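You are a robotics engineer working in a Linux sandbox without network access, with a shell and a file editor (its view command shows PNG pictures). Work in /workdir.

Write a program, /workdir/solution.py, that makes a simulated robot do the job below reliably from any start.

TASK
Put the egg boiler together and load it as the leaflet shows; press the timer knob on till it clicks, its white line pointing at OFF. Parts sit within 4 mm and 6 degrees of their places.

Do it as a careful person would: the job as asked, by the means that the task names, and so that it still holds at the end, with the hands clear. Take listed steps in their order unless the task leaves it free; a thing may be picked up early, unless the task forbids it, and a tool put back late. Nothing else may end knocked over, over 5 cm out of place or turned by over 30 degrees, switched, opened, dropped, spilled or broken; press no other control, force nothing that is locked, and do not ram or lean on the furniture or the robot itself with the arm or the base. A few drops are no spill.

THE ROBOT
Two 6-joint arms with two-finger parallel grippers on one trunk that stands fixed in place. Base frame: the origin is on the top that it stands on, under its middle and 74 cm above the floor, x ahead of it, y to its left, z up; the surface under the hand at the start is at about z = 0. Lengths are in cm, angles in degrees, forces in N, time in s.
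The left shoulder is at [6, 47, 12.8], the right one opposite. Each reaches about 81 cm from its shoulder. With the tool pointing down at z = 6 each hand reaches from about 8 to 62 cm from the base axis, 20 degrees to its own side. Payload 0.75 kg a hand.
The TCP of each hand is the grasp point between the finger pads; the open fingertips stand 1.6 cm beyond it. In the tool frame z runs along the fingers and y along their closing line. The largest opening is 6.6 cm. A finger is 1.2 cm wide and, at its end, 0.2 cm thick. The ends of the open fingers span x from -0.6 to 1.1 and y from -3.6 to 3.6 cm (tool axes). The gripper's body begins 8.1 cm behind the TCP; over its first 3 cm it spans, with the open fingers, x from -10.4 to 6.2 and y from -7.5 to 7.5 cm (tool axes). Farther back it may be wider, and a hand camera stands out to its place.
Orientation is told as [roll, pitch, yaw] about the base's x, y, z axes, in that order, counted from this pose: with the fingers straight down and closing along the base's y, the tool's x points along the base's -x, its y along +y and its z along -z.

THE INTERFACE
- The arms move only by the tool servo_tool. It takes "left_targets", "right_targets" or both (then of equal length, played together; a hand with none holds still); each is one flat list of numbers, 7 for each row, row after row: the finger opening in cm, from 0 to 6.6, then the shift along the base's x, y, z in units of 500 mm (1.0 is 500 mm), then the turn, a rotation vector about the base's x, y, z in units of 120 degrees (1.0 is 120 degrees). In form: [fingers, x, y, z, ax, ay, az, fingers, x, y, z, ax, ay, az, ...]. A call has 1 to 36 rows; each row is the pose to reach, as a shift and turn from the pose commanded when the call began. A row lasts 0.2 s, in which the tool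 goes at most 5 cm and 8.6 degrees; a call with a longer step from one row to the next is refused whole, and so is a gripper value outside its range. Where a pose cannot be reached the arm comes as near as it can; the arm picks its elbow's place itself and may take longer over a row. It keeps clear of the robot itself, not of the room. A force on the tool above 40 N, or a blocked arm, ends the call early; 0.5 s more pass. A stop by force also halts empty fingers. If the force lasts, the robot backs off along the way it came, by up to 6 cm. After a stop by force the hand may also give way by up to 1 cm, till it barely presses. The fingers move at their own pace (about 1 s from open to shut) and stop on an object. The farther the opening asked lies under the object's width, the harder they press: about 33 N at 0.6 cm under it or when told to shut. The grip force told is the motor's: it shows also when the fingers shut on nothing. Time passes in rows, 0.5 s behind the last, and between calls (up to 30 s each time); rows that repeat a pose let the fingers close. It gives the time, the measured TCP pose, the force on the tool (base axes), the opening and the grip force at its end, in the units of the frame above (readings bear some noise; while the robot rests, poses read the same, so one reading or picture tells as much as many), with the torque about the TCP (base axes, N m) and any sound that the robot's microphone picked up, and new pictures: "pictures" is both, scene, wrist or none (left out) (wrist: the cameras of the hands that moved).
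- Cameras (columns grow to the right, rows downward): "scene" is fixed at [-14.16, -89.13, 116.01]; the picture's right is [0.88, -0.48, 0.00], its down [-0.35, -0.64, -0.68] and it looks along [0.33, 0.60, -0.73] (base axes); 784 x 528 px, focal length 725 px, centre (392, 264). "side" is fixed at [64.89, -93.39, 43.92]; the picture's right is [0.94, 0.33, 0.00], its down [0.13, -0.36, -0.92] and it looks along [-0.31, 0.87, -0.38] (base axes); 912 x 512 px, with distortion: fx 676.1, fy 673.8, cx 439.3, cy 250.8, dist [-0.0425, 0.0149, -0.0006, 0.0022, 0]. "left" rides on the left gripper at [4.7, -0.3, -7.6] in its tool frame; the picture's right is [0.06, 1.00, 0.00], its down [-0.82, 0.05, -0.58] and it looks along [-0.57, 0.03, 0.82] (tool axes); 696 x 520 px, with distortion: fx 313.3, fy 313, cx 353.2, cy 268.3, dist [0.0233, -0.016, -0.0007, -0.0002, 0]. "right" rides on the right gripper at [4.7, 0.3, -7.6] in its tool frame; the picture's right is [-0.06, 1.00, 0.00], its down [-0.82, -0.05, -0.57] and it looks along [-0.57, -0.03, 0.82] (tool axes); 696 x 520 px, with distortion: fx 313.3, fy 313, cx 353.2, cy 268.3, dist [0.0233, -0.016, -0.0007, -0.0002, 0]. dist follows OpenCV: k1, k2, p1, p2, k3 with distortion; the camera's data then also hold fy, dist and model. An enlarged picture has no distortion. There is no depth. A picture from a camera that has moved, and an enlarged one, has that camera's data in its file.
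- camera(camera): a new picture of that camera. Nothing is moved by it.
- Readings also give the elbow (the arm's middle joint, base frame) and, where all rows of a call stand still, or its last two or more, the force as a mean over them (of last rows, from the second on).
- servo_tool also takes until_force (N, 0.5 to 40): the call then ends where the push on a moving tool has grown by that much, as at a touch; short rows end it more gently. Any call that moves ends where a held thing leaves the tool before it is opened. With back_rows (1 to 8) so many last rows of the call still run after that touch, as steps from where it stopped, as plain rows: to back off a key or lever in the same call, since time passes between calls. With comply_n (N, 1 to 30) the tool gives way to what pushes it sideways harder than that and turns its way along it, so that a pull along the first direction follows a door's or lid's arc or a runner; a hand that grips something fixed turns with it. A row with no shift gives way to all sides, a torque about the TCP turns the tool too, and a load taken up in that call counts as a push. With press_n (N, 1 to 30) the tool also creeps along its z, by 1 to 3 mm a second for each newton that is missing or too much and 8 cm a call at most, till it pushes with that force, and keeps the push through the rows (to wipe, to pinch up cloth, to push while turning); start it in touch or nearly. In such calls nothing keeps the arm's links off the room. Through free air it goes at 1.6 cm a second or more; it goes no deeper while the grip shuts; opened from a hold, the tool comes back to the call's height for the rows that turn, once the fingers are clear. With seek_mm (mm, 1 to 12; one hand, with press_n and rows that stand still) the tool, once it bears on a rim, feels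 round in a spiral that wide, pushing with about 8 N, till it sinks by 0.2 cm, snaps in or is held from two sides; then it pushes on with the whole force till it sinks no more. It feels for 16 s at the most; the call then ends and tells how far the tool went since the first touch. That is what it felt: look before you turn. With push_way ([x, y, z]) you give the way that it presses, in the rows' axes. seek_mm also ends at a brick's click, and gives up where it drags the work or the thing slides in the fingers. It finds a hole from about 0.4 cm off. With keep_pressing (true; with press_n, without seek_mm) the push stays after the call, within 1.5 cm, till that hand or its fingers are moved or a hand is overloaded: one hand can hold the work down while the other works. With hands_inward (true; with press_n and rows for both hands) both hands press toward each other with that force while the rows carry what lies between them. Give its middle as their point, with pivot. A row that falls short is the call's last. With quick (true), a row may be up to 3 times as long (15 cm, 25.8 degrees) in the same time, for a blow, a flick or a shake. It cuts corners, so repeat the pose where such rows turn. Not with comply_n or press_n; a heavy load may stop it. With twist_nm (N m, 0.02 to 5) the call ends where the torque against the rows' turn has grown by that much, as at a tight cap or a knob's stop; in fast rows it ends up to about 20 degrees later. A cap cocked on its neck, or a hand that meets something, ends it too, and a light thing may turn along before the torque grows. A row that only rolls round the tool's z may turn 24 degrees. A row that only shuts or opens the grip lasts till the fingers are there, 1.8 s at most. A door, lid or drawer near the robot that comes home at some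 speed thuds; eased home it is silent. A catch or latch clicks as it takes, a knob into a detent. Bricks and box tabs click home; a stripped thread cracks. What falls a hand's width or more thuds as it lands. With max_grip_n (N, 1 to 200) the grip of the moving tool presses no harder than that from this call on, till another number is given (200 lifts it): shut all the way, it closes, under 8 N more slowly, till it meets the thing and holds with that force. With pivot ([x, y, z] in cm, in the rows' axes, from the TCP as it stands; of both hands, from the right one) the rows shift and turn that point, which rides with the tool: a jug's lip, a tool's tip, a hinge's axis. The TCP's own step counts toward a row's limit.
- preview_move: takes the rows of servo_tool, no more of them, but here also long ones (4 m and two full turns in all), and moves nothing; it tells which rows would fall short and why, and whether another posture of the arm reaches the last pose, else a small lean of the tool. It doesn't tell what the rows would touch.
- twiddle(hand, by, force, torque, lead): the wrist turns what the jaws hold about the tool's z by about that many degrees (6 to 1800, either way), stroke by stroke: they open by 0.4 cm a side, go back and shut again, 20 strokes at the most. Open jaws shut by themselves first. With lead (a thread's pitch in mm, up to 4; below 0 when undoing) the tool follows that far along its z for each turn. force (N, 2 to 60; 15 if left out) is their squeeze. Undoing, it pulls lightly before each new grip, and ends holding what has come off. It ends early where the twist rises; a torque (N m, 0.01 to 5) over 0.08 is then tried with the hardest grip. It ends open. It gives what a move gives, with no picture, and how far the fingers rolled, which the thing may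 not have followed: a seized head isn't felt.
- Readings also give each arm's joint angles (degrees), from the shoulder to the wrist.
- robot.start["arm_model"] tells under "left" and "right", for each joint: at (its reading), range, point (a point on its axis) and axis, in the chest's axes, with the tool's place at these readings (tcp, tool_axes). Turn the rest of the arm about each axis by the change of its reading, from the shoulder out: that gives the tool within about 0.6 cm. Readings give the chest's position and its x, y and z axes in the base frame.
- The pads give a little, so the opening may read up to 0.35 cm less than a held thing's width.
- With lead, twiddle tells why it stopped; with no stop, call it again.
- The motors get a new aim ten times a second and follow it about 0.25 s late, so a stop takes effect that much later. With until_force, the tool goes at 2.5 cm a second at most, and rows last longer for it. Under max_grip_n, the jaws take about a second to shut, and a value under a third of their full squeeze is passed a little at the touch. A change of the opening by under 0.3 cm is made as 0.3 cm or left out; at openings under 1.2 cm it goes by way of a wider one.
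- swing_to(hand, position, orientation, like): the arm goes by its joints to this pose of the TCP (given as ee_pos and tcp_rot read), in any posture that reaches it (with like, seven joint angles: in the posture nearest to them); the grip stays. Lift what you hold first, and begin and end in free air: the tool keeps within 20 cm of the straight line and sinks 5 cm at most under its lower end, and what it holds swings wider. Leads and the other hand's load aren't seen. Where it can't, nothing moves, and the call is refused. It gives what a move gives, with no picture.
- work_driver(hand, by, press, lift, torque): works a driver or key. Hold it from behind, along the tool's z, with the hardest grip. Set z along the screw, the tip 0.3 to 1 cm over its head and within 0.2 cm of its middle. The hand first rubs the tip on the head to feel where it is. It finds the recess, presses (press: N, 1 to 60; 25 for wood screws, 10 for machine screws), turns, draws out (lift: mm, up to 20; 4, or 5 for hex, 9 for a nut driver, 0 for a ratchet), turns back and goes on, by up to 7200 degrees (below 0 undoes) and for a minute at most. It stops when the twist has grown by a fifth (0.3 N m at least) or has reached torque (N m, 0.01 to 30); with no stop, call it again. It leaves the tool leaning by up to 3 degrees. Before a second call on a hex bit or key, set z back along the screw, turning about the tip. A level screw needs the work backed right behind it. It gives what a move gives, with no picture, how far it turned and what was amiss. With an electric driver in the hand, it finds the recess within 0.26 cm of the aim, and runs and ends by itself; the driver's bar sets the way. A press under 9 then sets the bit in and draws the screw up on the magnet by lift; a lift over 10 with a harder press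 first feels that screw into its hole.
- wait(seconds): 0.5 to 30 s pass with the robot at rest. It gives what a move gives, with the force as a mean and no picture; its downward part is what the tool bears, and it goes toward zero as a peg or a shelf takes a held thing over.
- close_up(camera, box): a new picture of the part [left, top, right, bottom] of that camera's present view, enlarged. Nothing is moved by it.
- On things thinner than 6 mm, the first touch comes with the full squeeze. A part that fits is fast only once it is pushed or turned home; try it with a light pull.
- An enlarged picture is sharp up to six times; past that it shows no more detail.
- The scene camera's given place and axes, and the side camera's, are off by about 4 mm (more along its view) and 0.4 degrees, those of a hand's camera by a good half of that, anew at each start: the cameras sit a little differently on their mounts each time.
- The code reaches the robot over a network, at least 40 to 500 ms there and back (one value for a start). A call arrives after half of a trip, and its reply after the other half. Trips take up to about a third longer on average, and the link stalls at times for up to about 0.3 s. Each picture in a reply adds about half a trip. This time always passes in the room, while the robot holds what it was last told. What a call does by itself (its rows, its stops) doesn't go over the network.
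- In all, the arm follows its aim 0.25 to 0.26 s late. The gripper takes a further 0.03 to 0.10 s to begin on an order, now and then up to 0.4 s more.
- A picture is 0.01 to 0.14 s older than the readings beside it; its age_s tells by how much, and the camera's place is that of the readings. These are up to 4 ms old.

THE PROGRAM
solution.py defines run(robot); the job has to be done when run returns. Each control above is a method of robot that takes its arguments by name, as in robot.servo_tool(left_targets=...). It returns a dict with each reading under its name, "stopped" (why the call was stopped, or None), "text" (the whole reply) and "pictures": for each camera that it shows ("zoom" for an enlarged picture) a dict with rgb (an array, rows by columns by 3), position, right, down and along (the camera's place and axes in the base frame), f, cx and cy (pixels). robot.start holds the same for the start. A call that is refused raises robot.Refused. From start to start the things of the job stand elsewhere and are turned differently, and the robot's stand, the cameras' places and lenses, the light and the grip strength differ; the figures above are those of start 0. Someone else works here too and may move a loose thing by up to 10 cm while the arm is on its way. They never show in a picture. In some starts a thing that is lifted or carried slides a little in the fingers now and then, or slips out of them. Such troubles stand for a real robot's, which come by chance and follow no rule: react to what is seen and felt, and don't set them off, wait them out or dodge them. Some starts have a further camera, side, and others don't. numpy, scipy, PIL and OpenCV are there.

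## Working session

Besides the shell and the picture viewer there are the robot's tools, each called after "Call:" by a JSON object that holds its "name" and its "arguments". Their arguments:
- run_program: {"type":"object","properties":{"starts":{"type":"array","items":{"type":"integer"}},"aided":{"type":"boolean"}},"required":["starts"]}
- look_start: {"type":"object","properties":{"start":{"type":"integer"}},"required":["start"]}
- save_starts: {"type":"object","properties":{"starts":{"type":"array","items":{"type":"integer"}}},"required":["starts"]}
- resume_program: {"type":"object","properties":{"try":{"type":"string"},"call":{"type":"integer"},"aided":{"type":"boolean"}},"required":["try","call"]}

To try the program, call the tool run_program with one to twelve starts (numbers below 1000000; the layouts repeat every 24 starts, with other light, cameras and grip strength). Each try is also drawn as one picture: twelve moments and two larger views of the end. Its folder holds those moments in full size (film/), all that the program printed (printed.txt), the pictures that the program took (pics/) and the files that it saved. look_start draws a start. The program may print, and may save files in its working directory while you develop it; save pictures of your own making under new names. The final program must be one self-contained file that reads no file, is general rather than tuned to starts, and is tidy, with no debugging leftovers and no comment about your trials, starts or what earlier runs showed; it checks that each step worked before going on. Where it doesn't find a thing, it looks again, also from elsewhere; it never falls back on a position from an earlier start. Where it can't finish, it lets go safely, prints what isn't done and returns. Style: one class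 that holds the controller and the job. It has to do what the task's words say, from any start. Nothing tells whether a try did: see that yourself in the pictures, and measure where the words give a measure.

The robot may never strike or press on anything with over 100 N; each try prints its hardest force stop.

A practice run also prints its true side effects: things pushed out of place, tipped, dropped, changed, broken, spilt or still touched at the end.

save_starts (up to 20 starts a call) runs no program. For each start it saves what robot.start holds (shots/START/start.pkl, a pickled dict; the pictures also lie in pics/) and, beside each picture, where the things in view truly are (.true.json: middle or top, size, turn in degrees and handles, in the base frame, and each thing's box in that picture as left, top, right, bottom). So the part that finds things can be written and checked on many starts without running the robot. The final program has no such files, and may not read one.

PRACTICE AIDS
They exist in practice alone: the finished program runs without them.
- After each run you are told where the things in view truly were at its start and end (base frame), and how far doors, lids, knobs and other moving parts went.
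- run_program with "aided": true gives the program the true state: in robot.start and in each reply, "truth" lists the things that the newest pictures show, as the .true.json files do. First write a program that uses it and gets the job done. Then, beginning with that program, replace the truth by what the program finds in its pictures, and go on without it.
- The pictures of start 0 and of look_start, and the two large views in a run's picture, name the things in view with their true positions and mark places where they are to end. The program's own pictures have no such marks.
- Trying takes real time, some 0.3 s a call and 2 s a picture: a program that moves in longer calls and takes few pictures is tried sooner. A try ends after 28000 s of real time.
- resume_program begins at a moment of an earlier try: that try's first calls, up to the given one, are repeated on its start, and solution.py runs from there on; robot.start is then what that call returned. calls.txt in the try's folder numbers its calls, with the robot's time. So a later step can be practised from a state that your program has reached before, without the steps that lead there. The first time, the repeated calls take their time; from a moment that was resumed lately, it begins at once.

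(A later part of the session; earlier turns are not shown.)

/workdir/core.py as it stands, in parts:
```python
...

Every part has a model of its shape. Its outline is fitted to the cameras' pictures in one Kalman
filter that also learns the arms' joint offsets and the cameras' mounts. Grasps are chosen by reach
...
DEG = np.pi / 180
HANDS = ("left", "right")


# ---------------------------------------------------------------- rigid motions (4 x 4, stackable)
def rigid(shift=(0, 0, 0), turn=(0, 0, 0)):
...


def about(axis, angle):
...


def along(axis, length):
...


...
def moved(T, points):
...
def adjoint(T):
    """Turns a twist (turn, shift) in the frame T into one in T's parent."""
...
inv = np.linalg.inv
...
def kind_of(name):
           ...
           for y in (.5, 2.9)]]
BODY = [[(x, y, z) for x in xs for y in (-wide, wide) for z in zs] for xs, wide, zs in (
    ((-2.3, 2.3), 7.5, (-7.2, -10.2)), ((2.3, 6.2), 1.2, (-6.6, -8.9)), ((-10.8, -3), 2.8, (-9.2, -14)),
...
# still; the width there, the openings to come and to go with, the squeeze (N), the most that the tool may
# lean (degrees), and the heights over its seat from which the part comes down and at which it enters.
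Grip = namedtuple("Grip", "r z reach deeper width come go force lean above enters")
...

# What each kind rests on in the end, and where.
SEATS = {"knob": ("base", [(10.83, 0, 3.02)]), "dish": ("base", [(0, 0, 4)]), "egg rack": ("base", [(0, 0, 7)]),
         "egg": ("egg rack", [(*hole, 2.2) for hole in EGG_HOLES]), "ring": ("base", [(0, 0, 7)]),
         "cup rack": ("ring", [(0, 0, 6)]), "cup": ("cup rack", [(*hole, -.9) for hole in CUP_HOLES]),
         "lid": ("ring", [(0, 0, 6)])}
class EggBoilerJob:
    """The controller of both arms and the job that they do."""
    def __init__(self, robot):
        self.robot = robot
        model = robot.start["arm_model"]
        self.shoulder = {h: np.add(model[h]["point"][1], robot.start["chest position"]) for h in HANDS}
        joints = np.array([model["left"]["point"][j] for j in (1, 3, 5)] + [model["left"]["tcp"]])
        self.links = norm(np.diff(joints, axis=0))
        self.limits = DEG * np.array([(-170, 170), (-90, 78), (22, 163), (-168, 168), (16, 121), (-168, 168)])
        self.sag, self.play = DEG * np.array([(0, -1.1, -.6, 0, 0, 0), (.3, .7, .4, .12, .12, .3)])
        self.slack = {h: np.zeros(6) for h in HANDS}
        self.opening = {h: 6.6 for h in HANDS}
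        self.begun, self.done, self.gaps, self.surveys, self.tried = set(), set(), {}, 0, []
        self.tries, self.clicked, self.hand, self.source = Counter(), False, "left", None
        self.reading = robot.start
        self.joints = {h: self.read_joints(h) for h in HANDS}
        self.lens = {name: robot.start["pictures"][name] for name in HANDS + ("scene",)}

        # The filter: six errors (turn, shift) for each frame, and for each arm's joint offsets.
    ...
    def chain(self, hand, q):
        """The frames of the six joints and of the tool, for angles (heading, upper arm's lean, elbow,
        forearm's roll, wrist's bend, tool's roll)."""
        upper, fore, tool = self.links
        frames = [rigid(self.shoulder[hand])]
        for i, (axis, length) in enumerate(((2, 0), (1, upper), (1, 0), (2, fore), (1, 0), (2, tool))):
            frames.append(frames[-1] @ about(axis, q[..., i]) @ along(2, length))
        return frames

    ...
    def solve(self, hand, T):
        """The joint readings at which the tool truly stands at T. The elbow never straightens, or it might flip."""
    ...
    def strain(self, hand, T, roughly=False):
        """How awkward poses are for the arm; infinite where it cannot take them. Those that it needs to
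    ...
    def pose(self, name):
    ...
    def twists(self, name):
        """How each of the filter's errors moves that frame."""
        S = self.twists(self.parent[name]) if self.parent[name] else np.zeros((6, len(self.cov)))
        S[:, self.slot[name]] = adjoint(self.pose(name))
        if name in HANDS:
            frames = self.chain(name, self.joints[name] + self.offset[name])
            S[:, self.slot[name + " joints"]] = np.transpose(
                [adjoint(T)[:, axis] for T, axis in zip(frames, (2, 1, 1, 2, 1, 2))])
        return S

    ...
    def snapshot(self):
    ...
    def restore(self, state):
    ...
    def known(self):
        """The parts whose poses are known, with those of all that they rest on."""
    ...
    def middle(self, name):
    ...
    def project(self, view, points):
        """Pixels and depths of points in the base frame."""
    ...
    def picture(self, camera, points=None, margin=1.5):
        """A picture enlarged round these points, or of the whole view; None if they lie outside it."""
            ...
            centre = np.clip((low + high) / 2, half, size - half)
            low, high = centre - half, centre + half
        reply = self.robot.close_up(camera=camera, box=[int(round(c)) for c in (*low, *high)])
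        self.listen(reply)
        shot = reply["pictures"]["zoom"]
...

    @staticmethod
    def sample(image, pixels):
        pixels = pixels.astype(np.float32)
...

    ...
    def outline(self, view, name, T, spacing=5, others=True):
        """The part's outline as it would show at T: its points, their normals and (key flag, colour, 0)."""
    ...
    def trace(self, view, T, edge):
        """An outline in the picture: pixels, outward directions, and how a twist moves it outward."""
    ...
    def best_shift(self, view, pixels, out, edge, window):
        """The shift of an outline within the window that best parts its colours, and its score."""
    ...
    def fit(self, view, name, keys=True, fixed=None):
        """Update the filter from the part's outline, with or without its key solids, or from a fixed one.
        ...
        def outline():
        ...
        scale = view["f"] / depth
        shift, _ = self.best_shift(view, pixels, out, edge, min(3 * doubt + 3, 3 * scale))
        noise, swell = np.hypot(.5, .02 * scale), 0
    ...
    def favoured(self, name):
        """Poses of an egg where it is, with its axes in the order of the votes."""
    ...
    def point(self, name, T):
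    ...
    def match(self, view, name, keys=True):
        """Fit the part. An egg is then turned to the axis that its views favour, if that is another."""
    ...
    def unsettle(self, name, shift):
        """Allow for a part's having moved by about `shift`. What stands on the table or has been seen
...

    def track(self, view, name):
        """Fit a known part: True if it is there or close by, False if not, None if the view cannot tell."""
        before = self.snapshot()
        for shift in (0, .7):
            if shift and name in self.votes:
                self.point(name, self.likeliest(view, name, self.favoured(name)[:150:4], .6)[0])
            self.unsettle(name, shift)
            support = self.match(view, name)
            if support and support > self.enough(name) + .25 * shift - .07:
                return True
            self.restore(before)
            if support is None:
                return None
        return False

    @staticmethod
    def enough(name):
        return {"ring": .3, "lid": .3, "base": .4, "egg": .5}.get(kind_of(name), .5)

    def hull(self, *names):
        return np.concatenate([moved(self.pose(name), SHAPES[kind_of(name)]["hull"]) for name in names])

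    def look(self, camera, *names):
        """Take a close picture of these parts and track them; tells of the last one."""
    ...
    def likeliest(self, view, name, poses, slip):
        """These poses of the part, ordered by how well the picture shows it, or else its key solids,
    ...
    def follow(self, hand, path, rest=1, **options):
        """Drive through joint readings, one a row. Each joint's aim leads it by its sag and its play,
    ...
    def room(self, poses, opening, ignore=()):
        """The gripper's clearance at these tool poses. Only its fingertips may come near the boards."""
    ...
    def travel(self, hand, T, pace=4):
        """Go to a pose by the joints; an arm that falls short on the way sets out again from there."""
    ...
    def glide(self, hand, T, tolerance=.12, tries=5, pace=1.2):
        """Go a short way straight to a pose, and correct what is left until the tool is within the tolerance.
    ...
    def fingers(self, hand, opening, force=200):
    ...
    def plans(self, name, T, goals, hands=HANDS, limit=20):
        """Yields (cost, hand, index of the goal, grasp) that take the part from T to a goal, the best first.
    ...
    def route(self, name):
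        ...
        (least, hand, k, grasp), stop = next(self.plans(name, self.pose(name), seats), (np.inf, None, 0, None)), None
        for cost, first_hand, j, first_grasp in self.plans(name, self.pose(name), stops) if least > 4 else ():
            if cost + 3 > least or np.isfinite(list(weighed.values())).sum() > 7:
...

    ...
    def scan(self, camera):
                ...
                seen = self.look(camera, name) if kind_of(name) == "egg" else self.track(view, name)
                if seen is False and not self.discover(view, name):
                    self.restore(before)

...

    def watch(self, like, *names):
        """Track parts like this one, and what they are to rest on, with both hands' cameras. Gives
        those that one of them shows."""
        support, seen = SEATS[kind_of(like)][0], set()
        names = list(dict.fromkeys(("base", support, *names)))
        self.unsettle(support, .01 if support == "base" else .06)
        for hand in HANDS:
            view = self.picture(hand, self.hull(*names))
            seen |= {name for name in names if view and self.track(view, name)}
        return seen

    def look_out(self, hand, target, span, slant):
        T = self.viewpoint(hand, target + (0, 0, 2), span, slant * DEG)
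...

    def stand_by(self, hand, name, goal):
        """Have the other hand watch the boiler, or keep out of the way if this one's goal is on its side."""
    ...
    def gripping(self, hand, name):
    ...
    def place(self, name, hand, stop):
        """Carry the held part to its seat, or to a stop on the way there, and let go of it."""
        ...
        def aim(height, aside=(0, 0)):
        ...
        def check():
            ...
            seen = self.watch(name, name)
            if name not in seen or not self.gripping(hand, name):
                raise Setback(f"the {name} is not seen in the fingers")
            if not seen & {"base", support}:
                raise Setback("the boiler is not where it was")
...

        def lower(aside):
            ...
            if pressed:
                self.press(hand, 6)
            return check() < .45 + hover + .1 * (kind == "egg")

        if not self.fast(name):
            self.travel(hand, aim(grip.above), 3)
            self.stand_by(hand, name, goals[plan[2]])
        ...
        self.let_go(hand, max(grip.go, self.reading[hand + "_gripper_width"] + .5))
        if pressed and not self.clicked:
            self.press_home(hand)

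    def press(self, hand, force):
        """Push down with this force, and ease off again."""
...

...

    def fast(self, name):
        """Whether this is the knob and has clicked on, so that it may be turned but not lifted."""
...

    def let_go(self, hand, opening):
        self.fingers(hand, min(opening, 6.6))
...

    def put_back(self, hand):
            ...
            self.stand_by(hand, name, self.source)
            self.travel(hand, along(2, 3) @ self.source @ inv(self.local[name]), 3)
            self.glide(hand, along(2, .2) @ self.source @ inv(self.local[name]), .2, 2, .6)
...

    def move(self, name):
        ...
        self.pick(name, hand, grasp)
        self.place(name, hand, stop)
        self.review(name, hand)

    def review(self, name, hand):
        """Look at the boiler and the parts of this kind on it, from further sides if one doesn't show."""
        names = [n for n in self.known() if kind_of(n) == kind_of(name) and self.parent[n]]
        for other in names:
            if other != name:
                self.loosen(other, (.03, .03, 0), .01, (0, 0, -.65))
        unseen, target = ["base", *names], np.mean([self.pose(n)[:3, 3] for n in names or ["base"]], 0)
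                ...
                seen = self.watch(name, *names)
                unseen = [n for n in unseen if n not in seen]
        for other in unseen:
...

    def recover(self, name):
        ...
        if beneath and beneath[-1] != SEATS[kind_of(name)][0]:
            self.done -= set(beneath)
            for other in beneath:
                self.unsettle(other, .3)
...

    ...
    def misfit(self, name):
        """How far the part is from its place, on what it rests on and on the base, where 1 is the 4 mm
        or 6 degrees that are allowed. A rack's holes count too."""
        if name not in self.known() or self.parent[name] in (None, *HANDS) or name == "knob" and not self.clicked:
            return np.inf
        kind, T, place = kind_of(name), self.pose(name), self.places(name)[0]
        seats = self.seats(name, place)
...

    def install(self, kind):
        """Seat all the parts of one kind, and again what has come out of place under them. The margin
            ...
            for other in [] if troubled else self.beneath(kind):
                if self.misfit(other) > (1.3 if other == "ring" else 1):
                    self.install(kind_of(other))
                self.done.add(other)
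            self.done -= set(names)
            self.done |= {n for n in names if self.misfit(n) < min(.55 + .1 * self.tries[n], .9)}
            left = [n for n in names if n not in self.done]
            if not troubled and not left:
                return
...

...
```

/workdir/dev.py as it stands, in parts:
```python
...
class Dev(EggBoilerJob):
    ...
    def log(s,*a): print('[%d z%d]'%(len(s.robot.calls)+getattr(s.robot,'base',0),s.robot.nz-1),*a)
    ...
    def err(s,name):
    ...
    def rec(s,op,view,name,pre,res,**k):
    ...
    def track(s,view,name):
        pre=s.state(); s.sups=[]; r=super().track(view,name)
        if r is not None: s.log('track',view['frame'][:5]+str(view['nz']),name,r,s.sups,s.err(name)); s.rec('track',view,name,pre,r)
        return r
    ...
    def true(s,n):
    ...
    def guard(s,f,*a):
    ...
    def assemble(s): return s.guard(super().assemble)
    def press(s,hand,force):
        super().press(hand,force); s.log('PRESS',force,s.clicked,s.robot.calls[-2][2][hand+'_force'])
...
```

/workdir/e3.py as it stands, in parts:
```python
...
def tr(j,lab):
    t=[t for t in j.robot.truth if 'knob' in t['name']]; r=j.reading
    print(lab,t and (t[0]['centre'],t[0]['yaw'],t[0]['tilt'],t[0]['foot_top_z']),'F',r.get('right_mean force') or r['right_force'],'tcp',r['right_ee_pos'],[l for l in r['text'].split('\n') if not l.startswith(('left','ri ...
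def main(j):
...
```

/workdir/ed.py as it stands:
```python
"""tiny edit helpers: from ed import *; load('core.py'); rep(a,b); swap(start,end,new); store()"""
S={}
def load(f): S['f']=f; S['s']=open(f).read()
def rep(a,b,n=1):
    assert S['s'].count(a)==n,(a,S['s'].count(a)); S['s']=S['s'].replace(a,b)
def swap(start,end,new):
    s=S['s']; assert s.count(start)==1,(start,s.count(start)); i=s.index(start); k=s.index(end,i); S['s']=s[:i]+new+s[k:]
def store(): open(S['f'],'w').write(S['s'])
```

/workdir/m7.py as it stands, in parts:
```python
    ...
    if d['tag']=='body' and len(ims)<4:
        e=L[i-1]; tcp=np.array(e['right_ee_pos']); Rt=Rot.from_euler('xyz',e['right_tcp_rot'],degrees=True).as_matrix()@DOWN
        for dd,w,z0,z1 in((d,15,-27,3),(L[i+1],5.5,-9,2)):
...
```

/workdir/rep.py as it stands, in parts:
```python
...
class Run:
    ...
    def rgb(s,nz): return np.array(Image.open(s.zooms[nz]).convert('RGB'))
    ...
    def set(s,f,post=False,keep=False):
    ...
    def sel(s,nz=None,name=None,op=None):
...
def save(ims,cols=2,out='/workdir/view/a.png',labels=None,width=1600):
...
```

```bash
cd /workdir; cp core.py core_v8.py; cat > /tmp/e.py <<'E'
from ed import *
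load('core.py')
swap('    def track(self, view, name):','    @staticmethod\n    def enough','''    def track(self, view, name):
        """Fit a known part and, if that goes poorly, once more as if it had moved. The freer a fit, the more of
        it must be borne out. Gives that share: 0 if the part is not there, None if the view cannot tell."""
        before = best = self.snapshot()
        seen = 0
        for shift in (0, .7):
            if seen < self.enough(name) + .15:
                self.restore(before)
                if shift and name in self.votes:
                    self.point(name, self.likeliest(view, name, self.favoured(name)[:150:4], .6)[0])
                self.unsettle(name, shift)
                S = adjoint(inv(self.pose(name)))[3:] @ (self.twists(name) - self.twists(view["frame"]))
                needed = max(seen, self.enough(name) - .07) + .175 * ((S @ self.cov @ S.T).diagonal().max() > .4)
                support = self.match(view, name)
                if support is None and not shift:
                    seen = None
                    break
                if support and support > needed:
                    seen, best = support, self.snapshot()
        self.restore(best)
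        return seen

''')
rep('min(3 * doubt + 3, 3 * scale))','min(3 * doubt + 3, (5 if name == "base" else 3) * scale))')
rep('if seen is False and not','if seen == 0 and not')
swap('    def watch(self, like','    def look_out','''    def watch(self, like, *names):
        """Track parts like this one, and what they are to rest on, with both hands' cameras. Gives for
        each how well the better picture shows it."""
        support = SEATS[kind_of(like)][0]
        seen = dict.fromkeys(("base", support, *names), 0)
        self.unsettle(support, .01 if support == "base" else .06)
        for hand in HANDS:
            view = self.picture(hand, self.hull(*seen))
            seen = {name: max(best, view and self.track(view, name) or 0) for name, best in seen.items()}
        return seen

''')
rep('''            if name not in seen or not self.gripping(hand, name):''','''            if not seen[name] or not self.gripping(hand, name):''')
rep('''            if not seen & {"base", support}:''','''            if not seen["base"] and not seen[support]:''')
rep('''        for other in names:
            if other != name:
''','''        self.done -= set(names)
        for other in names:
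            if other != name:
''')
rep('''unseen = [n for n in unseen if n not in seen]''','''unseen = [n for n in unseen if seen[n] <= (n != "base") * (self.enough(n) + .1)]''')
rep('''            self.done -= set(beneath)
''','''            self.done -= set(beneath)
''')
rep('''self.plans(name, self.pose(name), stops) if least > 4 else ():''','''self.plans(name, self.pose(name), stops) if awkward else ():''')
rep('''        for cost, first_hand, j, first_grasp''','''        awkward = least > 4 and not self.fast(name)
        for cost, first_hand, j, first_grasp''')
rep('''self.travel(hand, aim(grip.above), 3)''','''self.travel(hand, aim(grip.above), grip.pace)''')
rep('''self.source @ inv(self.local[name]), 3)''','''self.source @ inv(self.local[name]), GRIPS[kind_of(name)].pace)''')
swap('# lean (degrees), and the heights','# What each kind rests on','''# lean (degrees), the heights over its seat from which the part comes down and at which it enters, and
# how far it is carried in a row.
Grip = namedtuple("Grip", "r z reach deeper width come go force lean above enters pace")
GRIPS = {
    "knob": Grip(0, 1.2, .5, .2, 2.8, 4, 3.5, 200, 45, 3, 1.2, 3),
    "dish": Grip(4.55, 1.35, .35, .5, .1, 2.5, .6, 200, 20, 5, .9, 3),
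    "egg rack": Grip(0, 4.55, .5, .7, 1.6, 6.6, 4, 200, 45, 3.5, 1.3, 3),
    "egg": Grip(0, -.3, .8, .6, 4.3, 6.5, 5.4, 14, 55, 4, .9, 1.2),
    "ring": Grip(7.42, 5.85, .8, .6, 1.45, 4, 2.8, 200, 35, 7, 1.3, 3),
    "cup rack": Grip(0, 3.95, .5, .7, 1.6, 6.6, 4, 200, 50, 3.5, 1.3, 3),
    "cup": Grip(0, 2.15, .4, .3, 5.6, 6.6, 6.6, 12, 45, 3.5, 1.4, 2),
    "lid": Grip(0, 7.75, .5, .6, 3, 6.6, 5, 200, 55, 6, 1.3, 3),
}

''')
rep('''                self.press(hand, 6)
''','''                self.press(hand, aim(0, aside), 7)
''')
rep('''        if pressed and not self.clicked:
            self.press_home(hand)
''','')
swap('    def press(self, hand, force):','    def fast(self','''    def press(self, hand, T, force):
        """Push straight down at the pose T with about this force, and ease off again. Each joint is aimed
        as far beyond as its softness needs, so that nothing is pushed sideways."""
        q = self.solve(hand, T)
        frames = self.chain(hand, q)
        tip = moved(frames[-1], TIP[None])[0]
        levers = np.array([np.cross(F[:3, axis], tip - F[:3, 3])[2] for F, axis in zip(frames, JOINT_AXES)])
        shares = np.r_[np.linspace(0, 1, 7), 1, 1, 1, np.linspace(1, 0, 5)]
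        self.follow(hand, q - shares[:, None] * force * levers / self.stiffness)

    def press_home(self):
        """Press on the knob's top with the shut fingers, as upright as the arm can, harder each time till it clicks."""
        top = moved(self.pose("knob"), np.array([[0, 0, 1.8]]))[0]
        leans, rolls = (a.ravel() for a in np.meshgrid(np.arange(0, 41, 4) * DEG, np.arange(0, 360, 15) * DEG))
        choices = []
        for hand in HANDS:
            heading = np.arctan2(*(top - self.shoulder[hand])[1::-1])
            poses = rigid(top) @ about(2, heading) @ about(1, np.pi - leans) @ about(2, rolls) @ rigid(-TIP)
            cost = (self.strain(hand, poses) + self.strain(hand, along(2, 4) @ poses, True) + 5 * leans ** 2
                    + 5 * np.abs(poses[:, 2, 0]) + 8 * np.maximum(1 - self.room(poses, 0, ["knob"]), 0) ** 2)
            choices.append((cost.min() + .3 * (hand != self.hand), hand, inv(self.pose("knob")) @ poses[cost.argmin()]))
        _, self.hand, touch = min(choices)
        hand = self.hand
        self.stand_by(hand, "knob", self.pose("knob"))
        self.travel(hand, along(2, 4) @ self.pose("knob") @ touch)
        self.watch("knob", "knob")
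        T = self.pose("knob") @ touch
        self.fingers(hand, 0)
        for force in (25, 35, 45, 55):
            if not self.clicked:
                self.glide(hand, along(2, .8) @ T, .15)
                self.glide(hand, along(2, .1) @ T, .15, 2, .6)
                self.press(hand, T, force)
        self.glide(hand, along(2, 3) @ T, 1)
        self.opening[hand] = 6.6

''')
rep('''        self.place(name, hand, stop)
        self.review(name, hand)
''','''        self.place(name, hand, stop)
        self.review(name, hand)
        if self.loose(name) and self.misfit(name) < .8:
            self.press_home()
            self.review(name, self.hand)
''')
rep('''    def let_go(self''','''    def loose(self, name):
        return name == "knob" and not self.clicked

    def let_go(self''')
rep(''' or name == "knob" and not self.clicked:
            return np.inf''',''':
            return np.inf''')
rep('''if self.misfit(other) > (1.3 if other == "ring" else 1):''','''if self.misfit(other) > (1.3 if other == "ring" else 1) or self.loose(other):''')
rep('''if self.misfit(n) < min(.55 + .1 * self.tries[n], .9)}''','''if self.misfit(n) < min(.55 + .1 * self.tries[n], .9) and not self.loose(n)}''')
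rep('''zip(frames, (2, 1, 1, 2, 1, 2))])''','''zip(frames, JOINT_AXES)])''')
rep('''enumerate(((2, 0), (1, upper), (1, 0), (2, fore), (1, 0), (2, tool))):''','''enumerate(zip(JOINT_AXES, (0, upper, 0, fore, 0, tool))):''')
rep('''HANDS = ("left", "right")
''','''HANDS = ("left", "right")
JOINT_AXES = (2, 1, 1, 2, 1, 2)
''')
rep('''BODY = [[''','''TIP = np.array([.41, 0, 1.6])
BODY = [[''')
rep('''        self.slack = {h''','''        self.stiffness = np.array([4300, 26500, 22700, 1040, 3710, 1040])  # N cm for each radian
        self.slack = {h''')
store()
load('dev.py')
swap('    def press(s,hand,force):','    def install','''    def press(s,hand,T,force):
        q=s.joints[hand].copy(); super().press(hand,T,force); s.log('PRESS',force,s.clicked,s.reading[hand+'_force'],np.degrees(s.joints[hand]-q),'z',T[:3,2],s.true('knob'))
    def press_home(s): s.log('HOME'); return s.guard(super().press_home)
''')
rep("name,r,s.sups,s.err(name)); s.rec('track'","name,bool(r),s.sups,s.err(name)); s.rec('track'")
store()
E
python3 /tmp/e.py; cat > /tmp/t.py <<'E'
from rep import *
for d,nzs,name in(('023_start9',(22,24),'base'),('022_start9',(22,),'base'),('023_start16',(181,182,183,184,186),'cup 2')):
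    R=Run('runs/'+d)
    for nz in nzs:
        f=R.sel(nz,name,'track')[0]; j=R.set(f); j.done-={'cup 2'}; j.sups=[]; r=EggBoilerJob.track(j,R.view(f),name); print(d,nz,f['sups'],'->',r and round(r,2),j.sups,j.err(name))
E
OMP_NUM_THREADS=1 python3 /tmp/t.py
```

```text
023_start9 22 [0.4] -> 0 [0.44, 0.48] err [ 2.67  1.09 -0.  ] tilt 0.0/0 yaw 1.2
023_start9 24 [0.34] -> 0.62 [0.34, 0.62] err [ 2.96  0.56 -0.01] tilt 0.0/0 yaw 3.1
022_start9 22 [0.41] -> 0.57 [0.57] err [2.52 0.99 0.  ] tilt 0.0/0 yaw 1.0
023_start16 181 [0.27, 0.58] -> 0 [0.27, 0.59] err [ 0.67 -0.05 -0.72] tilt 0.4/16
023_start16 182 [0.41, 0.4] -> 0.92 [0.41, 0.92] err [ 0.32 -0.17 -0.35] tilt 15.7/16
023_start16 183 [0.27, 0.58] -> 0 [0.27, 0.59] err [ 0.68 -0.02 -0.72] tilt 0.4/16
023_start16 184 [0.3, 0.45] -> 0.61 [0.3, 0.61] err [ 0.34  0.04 -0.42] tilt 13.3/16
023_start16 186 [0.46] -> 0.92 [0.46, 0.92] err [ 0.3  -0.15 -0.41] tilt 15.6/16
```

```bash
cd /workdir; cat > /tmp/t.py <<'E'
from rep import *
R=Run('runs/023_start9'); f=R.sel(22,'base','track')[0]; j=R.set(f); v=R.view(f); T=j.pose('base')
e=j.outline(v,'base',T); px,out,sl=j.trace(v,T,e); depth=j.project(v,moved(T,e[0]))[1].mean(); sc=v['f']/depth
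S=j.twists('base')-j.twists(v['frame']); doubt=np.sqrt(np.einsum("ij,jk,ik->i", sl, S @ j.cov @ S.T, sl)).max()
print(len(px),sc,doubt,j.best_shift(v,px,out,e,min(3*doubt+3,5*sc)),j.best_shift(v,px,out,e,8*sc))
sh=j.best_shift(v,px,out,e,min(3*doubt+3,5*sc))[0]
im=cv2.resize(R.rgb(22),None,fx=3,fy=3,interpolation=cv2.INTER_CUBIC); im2=im.copy(); im3=im.copy()
for p in px+sh: cv2.circle(im,tuple(((p+.5)*3).astype(int)),3,(255,0,255),-1)
j.fit(v,'base'); T=j.pose('base'); e=j.outline(v,'base',T); px,out,sl=j.trace(v,T,e)
for p in px: cv2.circle(im2,tuple(((p+.5)*3).astype(int)),3,(255,0,255),-1)
j.unsettle('base',.7); print(j.fit(v,'base')); print(j.fit(v,'base'));T=j.pose('base'); e=j.outline(v,'base',T); px,out,sl=j.trace(v,T,e)
for p in px: cv2.circle(im3,tuple(((p+.5)*3).astype(int)),3,(255,0,255),-1)
save([i[0:850,550:1350] for i in(im,im2,im3)],3,width=1800)
E
OMP_NUM_THREADS=1 python3 /tmp/t.py
```

```text
280 9.474808504234552 37.600811282142686 (array([  7.9 , -23.69]), np.float64(0.6796923404080526)) (array([  6.32, -25.27]), np.float64(0.6702808020796094))
0.4613204557148392
0.4694888888013693
```

View /workdir/view/a.png

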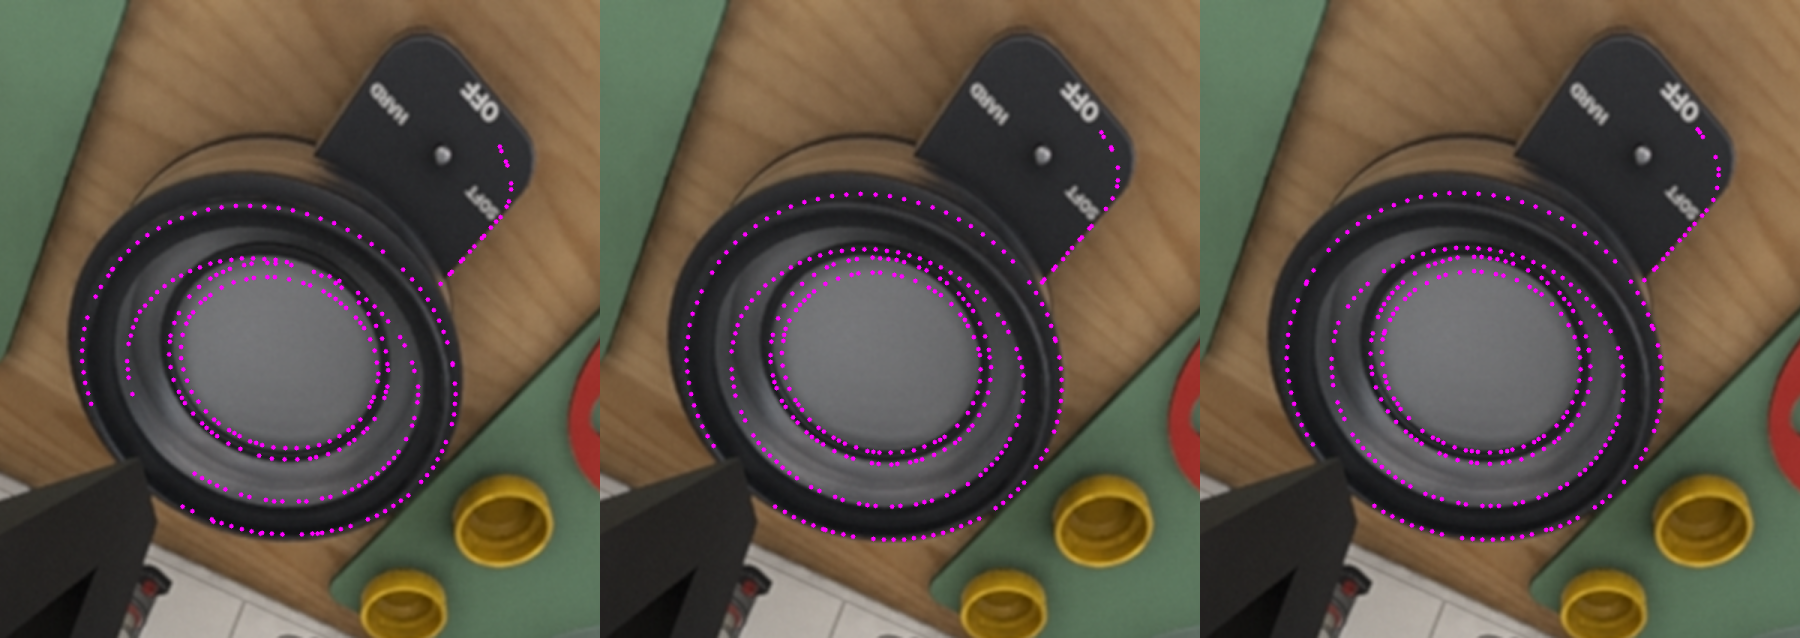

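```bash
cd /workdir; cat > /tmp/t.py <<'E'
from rep import *
R=Run('runs/023_start9'); f=R.sel(22,'base','track')[0]; j=R.set(f); v=R.view(f); T=j.pose('base')
print(j.known(), j.outline(v,'base',T).shape, j.outline(v,'base',T,others=False).shape)
print(j.pose('right camera')[:3,3], j.pose('right camera')[:3,2], np.degrees(j.joints['right']), np.degrees(j.offset['right']),np.degrees(j.joints['left']), j.pose('left')[:3,3])
c=[c for c in R.calls if c[2].get('nz')==22][0]; print(c[1],c[2]['pictures']['zoom'])
print({k:v for k,v in c[2].items() if k.startswith('right')})
i=R.calls.index(c)
for k in range(i-3,i): print(R.calls[k][0],{a:b for a,b in R.calls[k][2].items() if a in('right_ee_pos','right_tcp_rot','clock','stopped')}, R.calls[k][2]['pictures'].get('zoom',{}).get('position'))
for n in j.known(): print(n,j.middle(n))
E
OMP_NUM_THREADS=1 python3 /tmp/t.py
```

```text
['base', 'egg rack', 'egg 1', 'egg 2', 'egg 3', 'egg 4', 'ring', 'cup 1', 'cup 2', 'lid'] (3, 280, 3) (3, 280, 3)
[ 25.27 -10.55  34.13] [ 0.55  0.44 -0.71] [60.67 28.1  47.2  -3.14 95.61 18.52] [0. 0. 0. 0. 0. 0.] [-12.79 -18.69  96.68  -2.92 103.3   -2.36] [25.81 42.95 28.43]
{'camera': 'right', 'box': [0, 0, 696, 520]} {'position': array([ 25.24, -10.62,  34.34]), 'right': array([-0.62,  0.79,  0.01]), 'down': array([0.56, 0.43, 0.7 ]), 'along': array([ 0.55,  0.44, -0.71]), 'f': 305.6, 'cx': 353.4, 'cy': 266.6, 'age_s': 0.086}
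{}
servo_tool {'stopped': None, 'clock': 55.8, 'right_ee_pos': [25.8, -43.12, 27.91], 'right_tcp_rot': [-0.6, -1.1, 11.4]} None
servo_tool {'stopped': None, 'clock': 59.2, 'right_ee_pos': [29.77, -6.94, 27.7], 'right_tcp_rot': [0.0, -9.6, 41.6]} None
close_up {'stopped': None} [ 25.24 -10.62  34.34]
base [40.02 -3.9   3.9 ]
egg rack [31.3  15.75  3.36]
egg 1 [26.64 29.71  4.5 ]
egg 2 [33.46 29.91  4.43]
egg 3 [34.31 45.18  2.44]
egg 4 [18.19 33.25  3.18]
ring [51.52 31.7   4.15]
cup 1 [43.22 11.99  2.37]
cup 2 [52.45 12.24  2.37]
lid [ 48.71 -36.63   4.85]
```

```bash
cd /workdir; wc -l core.py dev.py solution.py; cat solution.py; cat dev.py
```

```text
 1402 core.py
  137 dev.py
    4 solution.py
 1543 total
import sys
sys.path.insert(0,"/workdir")
import dev
def run(robot): dev.go(robot)
import sys, os, pickle, time, traceback
sys.path.insert(0,'/workdir')
from core import *
import core
np.set_printoptions(suppress=True,precision=2,linewidth=170)
NAMES={'egg boiler base':'base','water dish':'dish','red egg rack':'egg rack','white cup rack':'cup rack','poaching cup':'cup','timer knob':'knob','steam ring':'ring','boiler lid':'lid','white egg':'egg'}
def truth_mid(t):
    return np.array(t['centre'],float)
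class Rec:
    """records replies (pictures by index) so that a run can be replayed offline"""
    def __init__(s,robot): s._r=robot; s.start=robot.start; s.Refused=robot.Refused; s.calls=[]; s.nz=0; s.truth=robot.start.get('truth'); s.t={}; s.alltruth={}
    def __getattr__(s,k):
        f=getattr(s._r,k)
        def g(**kw):
            t=time.time(); r=f(**kw); s.t[k]=s.t.get(k,0)+time.time()-t
            d={a:b for a,b in r.items() if a!='pictures'}; d['pictures']={a:{x:y for x,y in p.items() if x!='rgb'} for a,p in r.get('pictures',{}).items()}
            if 'zoom' in d['pictures']: d['nz']=s.nz; s.nz+=1
            if r.get('truth'): s.truth=r['truth']; s.alltruth.update({(t['name'],tuple(np.round(t['centre']))):t for t in s.truth})
            s.calls.append((k,kw,d)); return r
        return g
class Dev(EggBoilerJob):
    depth=0; fits=None; keep=True
    def __init__(s,robot):
        s.fits=[]; super().__init__(robot)
    def log(s,*a): print('[%d z%d]'%(len(s.robot.calls)+getattr(s.robot,'base',0),s.robot.nz-1),*a)
    def state(s): return dict(more=dict(begun=set(s.begun),done=set(s.done)),snap=s.snapshot(),joints=dict(s.joints),reading={k:v for k,v in s.reading.items() if k not in('pictures','text','arm_model')})
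    def err(s,name):
        if not s.robot.truth or name not in s.local or name in HANDS: return ''
        m=s.middle(name); c=[t for t in s.robot.truth if NAMES.get(t['name'])==kind_of(name)]
        if not c: return 'no truth'
        t=min(c,key=lambda t:norm(truth_mid(t)-m)); T=s.pose(name); tilt=np.degrees(np.arccos(np.clip(T[2,2],-1,1)))
        if name=='cup rack': m=moved(T,np.array([[0,0,2.3]]))[0]
        if name=='knob': m=moved(T,np.array([[0,0,.9]]))[0]
        if name=='base': m=moved(T,np.array([[2.5,0,3.9]]))[0]
        if kind_of(name)=='cup': m=moved(T,np.array([[0,0,1.4]]))[0]
        o='err %s tilt %.1f/%s'%(m-truth_mid(t),tilt,t['tilt']); n=SHAPES[kind_of(name)]['turns']
        if n: p=360/n; o+=' yaw %.1f'%((np.degrees(np.arctan2(T[1,0],T[0,0]))-(t['yaw']-90)+p/2)%p-p/2)
        return o
    def picture(s,*a,**k):
        v=super().picture(*a,**k)
        if v: v['nz']=s.robot.nz-1
        return v
    def fit(s,view,name,*a,**k):
        r=super().fit(view,name,*a,**k); s.sup=r; s.sups=getattr(s,"sups",[])+[None if r is None else round(float(r),2)]
        return r
    def rec(s,op,view,name,pre,res,**k):
        if s.keep:
            pre['snap']=pre['snap'][:3]+({k:v.astype(np.float32) for k,v in pre['snap'][3].items()},pre['snap'][4])
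            s.fits.append(dict(op=op,view={a:b for a,b in view.items() if a not in('image',)},name=name,pre=pre,post=s.snapshot()[:3],res=res,sups=s.sups,truth=s.robot.truth,**k))
    def track(s,view,name):
        pre=s.state(); s.sups=[]; r=super().track(view,name)
        if r is not None: s.log('track',view['frame'][:5]+str(view['nz']),name,bool(r),s.sups,s.err(name)); s.rec('track',view,name,pre,r)
        return r
    def find(s,view,name,*a,**k):
        pre=s.state(); s.sups=[]; r=super().find(view,name,*a,**k)
        if r or s.sups and max(x or 0 for x in s.sups)>.3: s.log('find',view['frame'][:5]+str(view['nz']),name,r,s.sups,s.err(name))
        s.rec('find',view,name,pre,r,args=a)
        return r
    def find_fingers(s,hand):
        T=s.local[hand+' camera']; r=super().find_fingers(hand); D=s.local[hand+' camera']
        s.log('fingers',hand,r,round(s.sup,2),D[:3,3]-T[:3,3],np.degrees(turn_of(D@inv(T)))); return r
    def rel(s,name,ref='base'):
        D=inv(s.pose(ref))@s.pose(name); return '%s in %s %s turn %s'%(name,ref,D[:3,3],np.degrees(turn_of(D)) if SHAPES[kind_of(name)]['turns'] else D[:2,2]*57.3)
    def follow(s,hand,path,*a,**k):
        r=super().follow(hand,path,*a,**k); extra=[l for l in s.reading['text'].split('\n') if l and not l.startswith(('left_','right_','chest','clock','truth','left j','right j','stops so far'))]
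        if not r or extra: s.log('FOLLOW',r,extra)
        return r
    def glide(s,hand,T,*a,**k):
        s.misses=[]; r=super().glide(hand,T,*a,**k); D=T@inv(s.pose(hand))
        s.log('glide',a,np.array([m for m,p in zip(s.misses,[None]+s.misses) if m!=p]),'left',(T-s.pose(hand))[:3,3],np.degrees(turn_of(D)),'F',s.reading[hand+'_force']); return r
    def miss(s,hand,T):
        r=super().miss(hand,T); s.misses=getattr(s,'misses',[])+[r]; return r
    def travel(s,hand,T,*a,**k):
        t=s.reading['clock']; t0=time.process_time(); r=super().travel(hand,T,*a,**k); s.log('travel',hand,T[:3,3],'q',np.degrees(s.joints[hand]).round(),'miss',(T-s.pose(hand))[:3,3],'%.1fs cpu %.1f'%(s.reading['clock']-t,time.process_time()-t0)); return r
    def fingers(s,hand,*a,**k):
        r=super().fingers(hand,*a,**k); s.log('fingers',a,r,s.reading[hand+'_finger_force']); return r
    def route(s,name):
        r=super().route(name); A=s.pose(name)@r[1]; s.grasp=r[1]; s.log('ROUTE',name,r[0],'z',A[:3,2],'y',A[:3,1],'stop' if r[2] is not None else '',s.middle(name)); return r
    def look(s,camera,*names,**k):
        r=super().look(camera,*names,**k); n=names[-1]
        if n in s.local and s.parent[n] in HANDS:
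            D=s.local[n]@s.grasp; s.log('  in hand: shift',D[:3,3],'turn',np.degrees(turn_of(D)),'|',s.rel(n))
        elif n in s.local and s.parent[n]: s.log('  placed:',s.rel(n))
        return r
    def survey(s):
        super().survey()
        for n in PARTS:
            if n not in s.local: s.log('MISSING',n)
    def watch(s,like,*names):
        r=super().watch(like,*names)
        for n in names:
            if s.parent[n] in HANDS:
                D=s.local[n]@s.grasp; s.log('  in hand: shift',D[:3,3],'turn',np.degrees(turn_of(D)),'|',s.rel(n),s.true(n))
            else: s.log('  placed:',s.rel(n),'misfit %.2f'%s.misfit(n),s.true(n))
        return r
    def true(s,n):
        t=s.robot.truth
        if not t: return ''
        s.base_t=next((x for x in t if x['name']=='egg boiler base'),getattr(s,'base_t',None)); c=[x for x in t if NAMES.get(x['name'])==kind_of(n)]
        if not c or not s.base_t: return ''
        x=min(c,key=lambda x:norm(truth_mid(x)-s.middle(n))); B=rigid(s.base_t['centre'])@about(2,(s.base_t['yaw']-90)*DEG)@rigid((-2.5,0,-3.9))
        return 'TRUE %s tilt %s yaw %s'%(moved(inv(B),truth_mid(x)[None])[0],x['tilt'],(x['yaw']-s.base_t['yaw']+180)%360-180)
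    def locate(s,name): s.log('LOCATE',name); return super().locate(name)
    def guard(s,f,*a):
        try: return f(*a)
        except Exception as e:
            if type(e) is not RuntimeError: print('Error',traceback.format_exc())
            raise
    def move(s,name): s.log('MOVE',name); return s.guard(super().move,name)
    def recover(s,name): s.log('RECOVER',name); return s.guard(super().recover,name)
    def assemble(s): return s.guard(super().assemble)
    def press(s,hand,T,force):
        q=s.joints[hand].copy(); super().press(hand,T,force); s.log('PRESS',force,s.clicked,s.reading[hand+'_force'],np.degrees(s.joints[hand]-q),'z',T[:3,2],s.true('knob'))
    def press_home(s): s.log('HOME'); return s.guard(super().press_home)
    def install(s,name):
        d={k:v for k,v in s.__dict__.items() if k not in('robot','fits')}; d['reading']={k:v for k,v in s.reading.items() if k!='pictures'}
        n=len(s.robot.calls)+s.robot.base
        if CK: pickle.dump(d,open('ck_%d.pkl'%n,'wb'))
        s.log('INSTALL',name,'call',n,'clock',s.reading['clock']); r=super().install(name)
        for m in s.known():
            if kind_of(m)==name: s.log('DONE',s.rel(m),'misfit %.2f'%s.misfit(m),s.true(m))
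CK=True
def go(robot,cls=Dev,main=None,resume=None):
    rec=Rec(robot); t=time.time(); rec.base=0
    if resume:
        import glob
        d='/workdir/runs/'+resume[0]; job=cls.__new__(cls); job.__dict__.update(pickle.load(open(d+'/ck_%d.pkl'%resume[1],'rb'))); job.robot=rec; job.fits=[]; job.__dict__.setdefault('tries',Counter()); rec.base=resume[1]
        rec.start=pickle.load(open(d+'/rec.pkl','rb'))['start']; job.note(robot.start) if 'left_ee_pos' in robot.start else 0
        main=main or cls.run; job.survey=lambda:job.__dict__.pop("survey")
    else: job=cls(rec)
    try: (main or cls.run)(job)
    except Exception: traceback.print_exc(file=sys.stdout)
    print('offsets',{h:np.degrees(job.offset[h]) for h in HANDS})
    st=rec.start
    pickle.dump(dict(start=st,calls=rec.calls,fits=job.fits,end=job.state()),open('rec.pkl','wb'))
    print('real %.0f s'%(time.time()-t),{k:round(v) for k,v in rec.t.items()})
    print(' '*2000)
```

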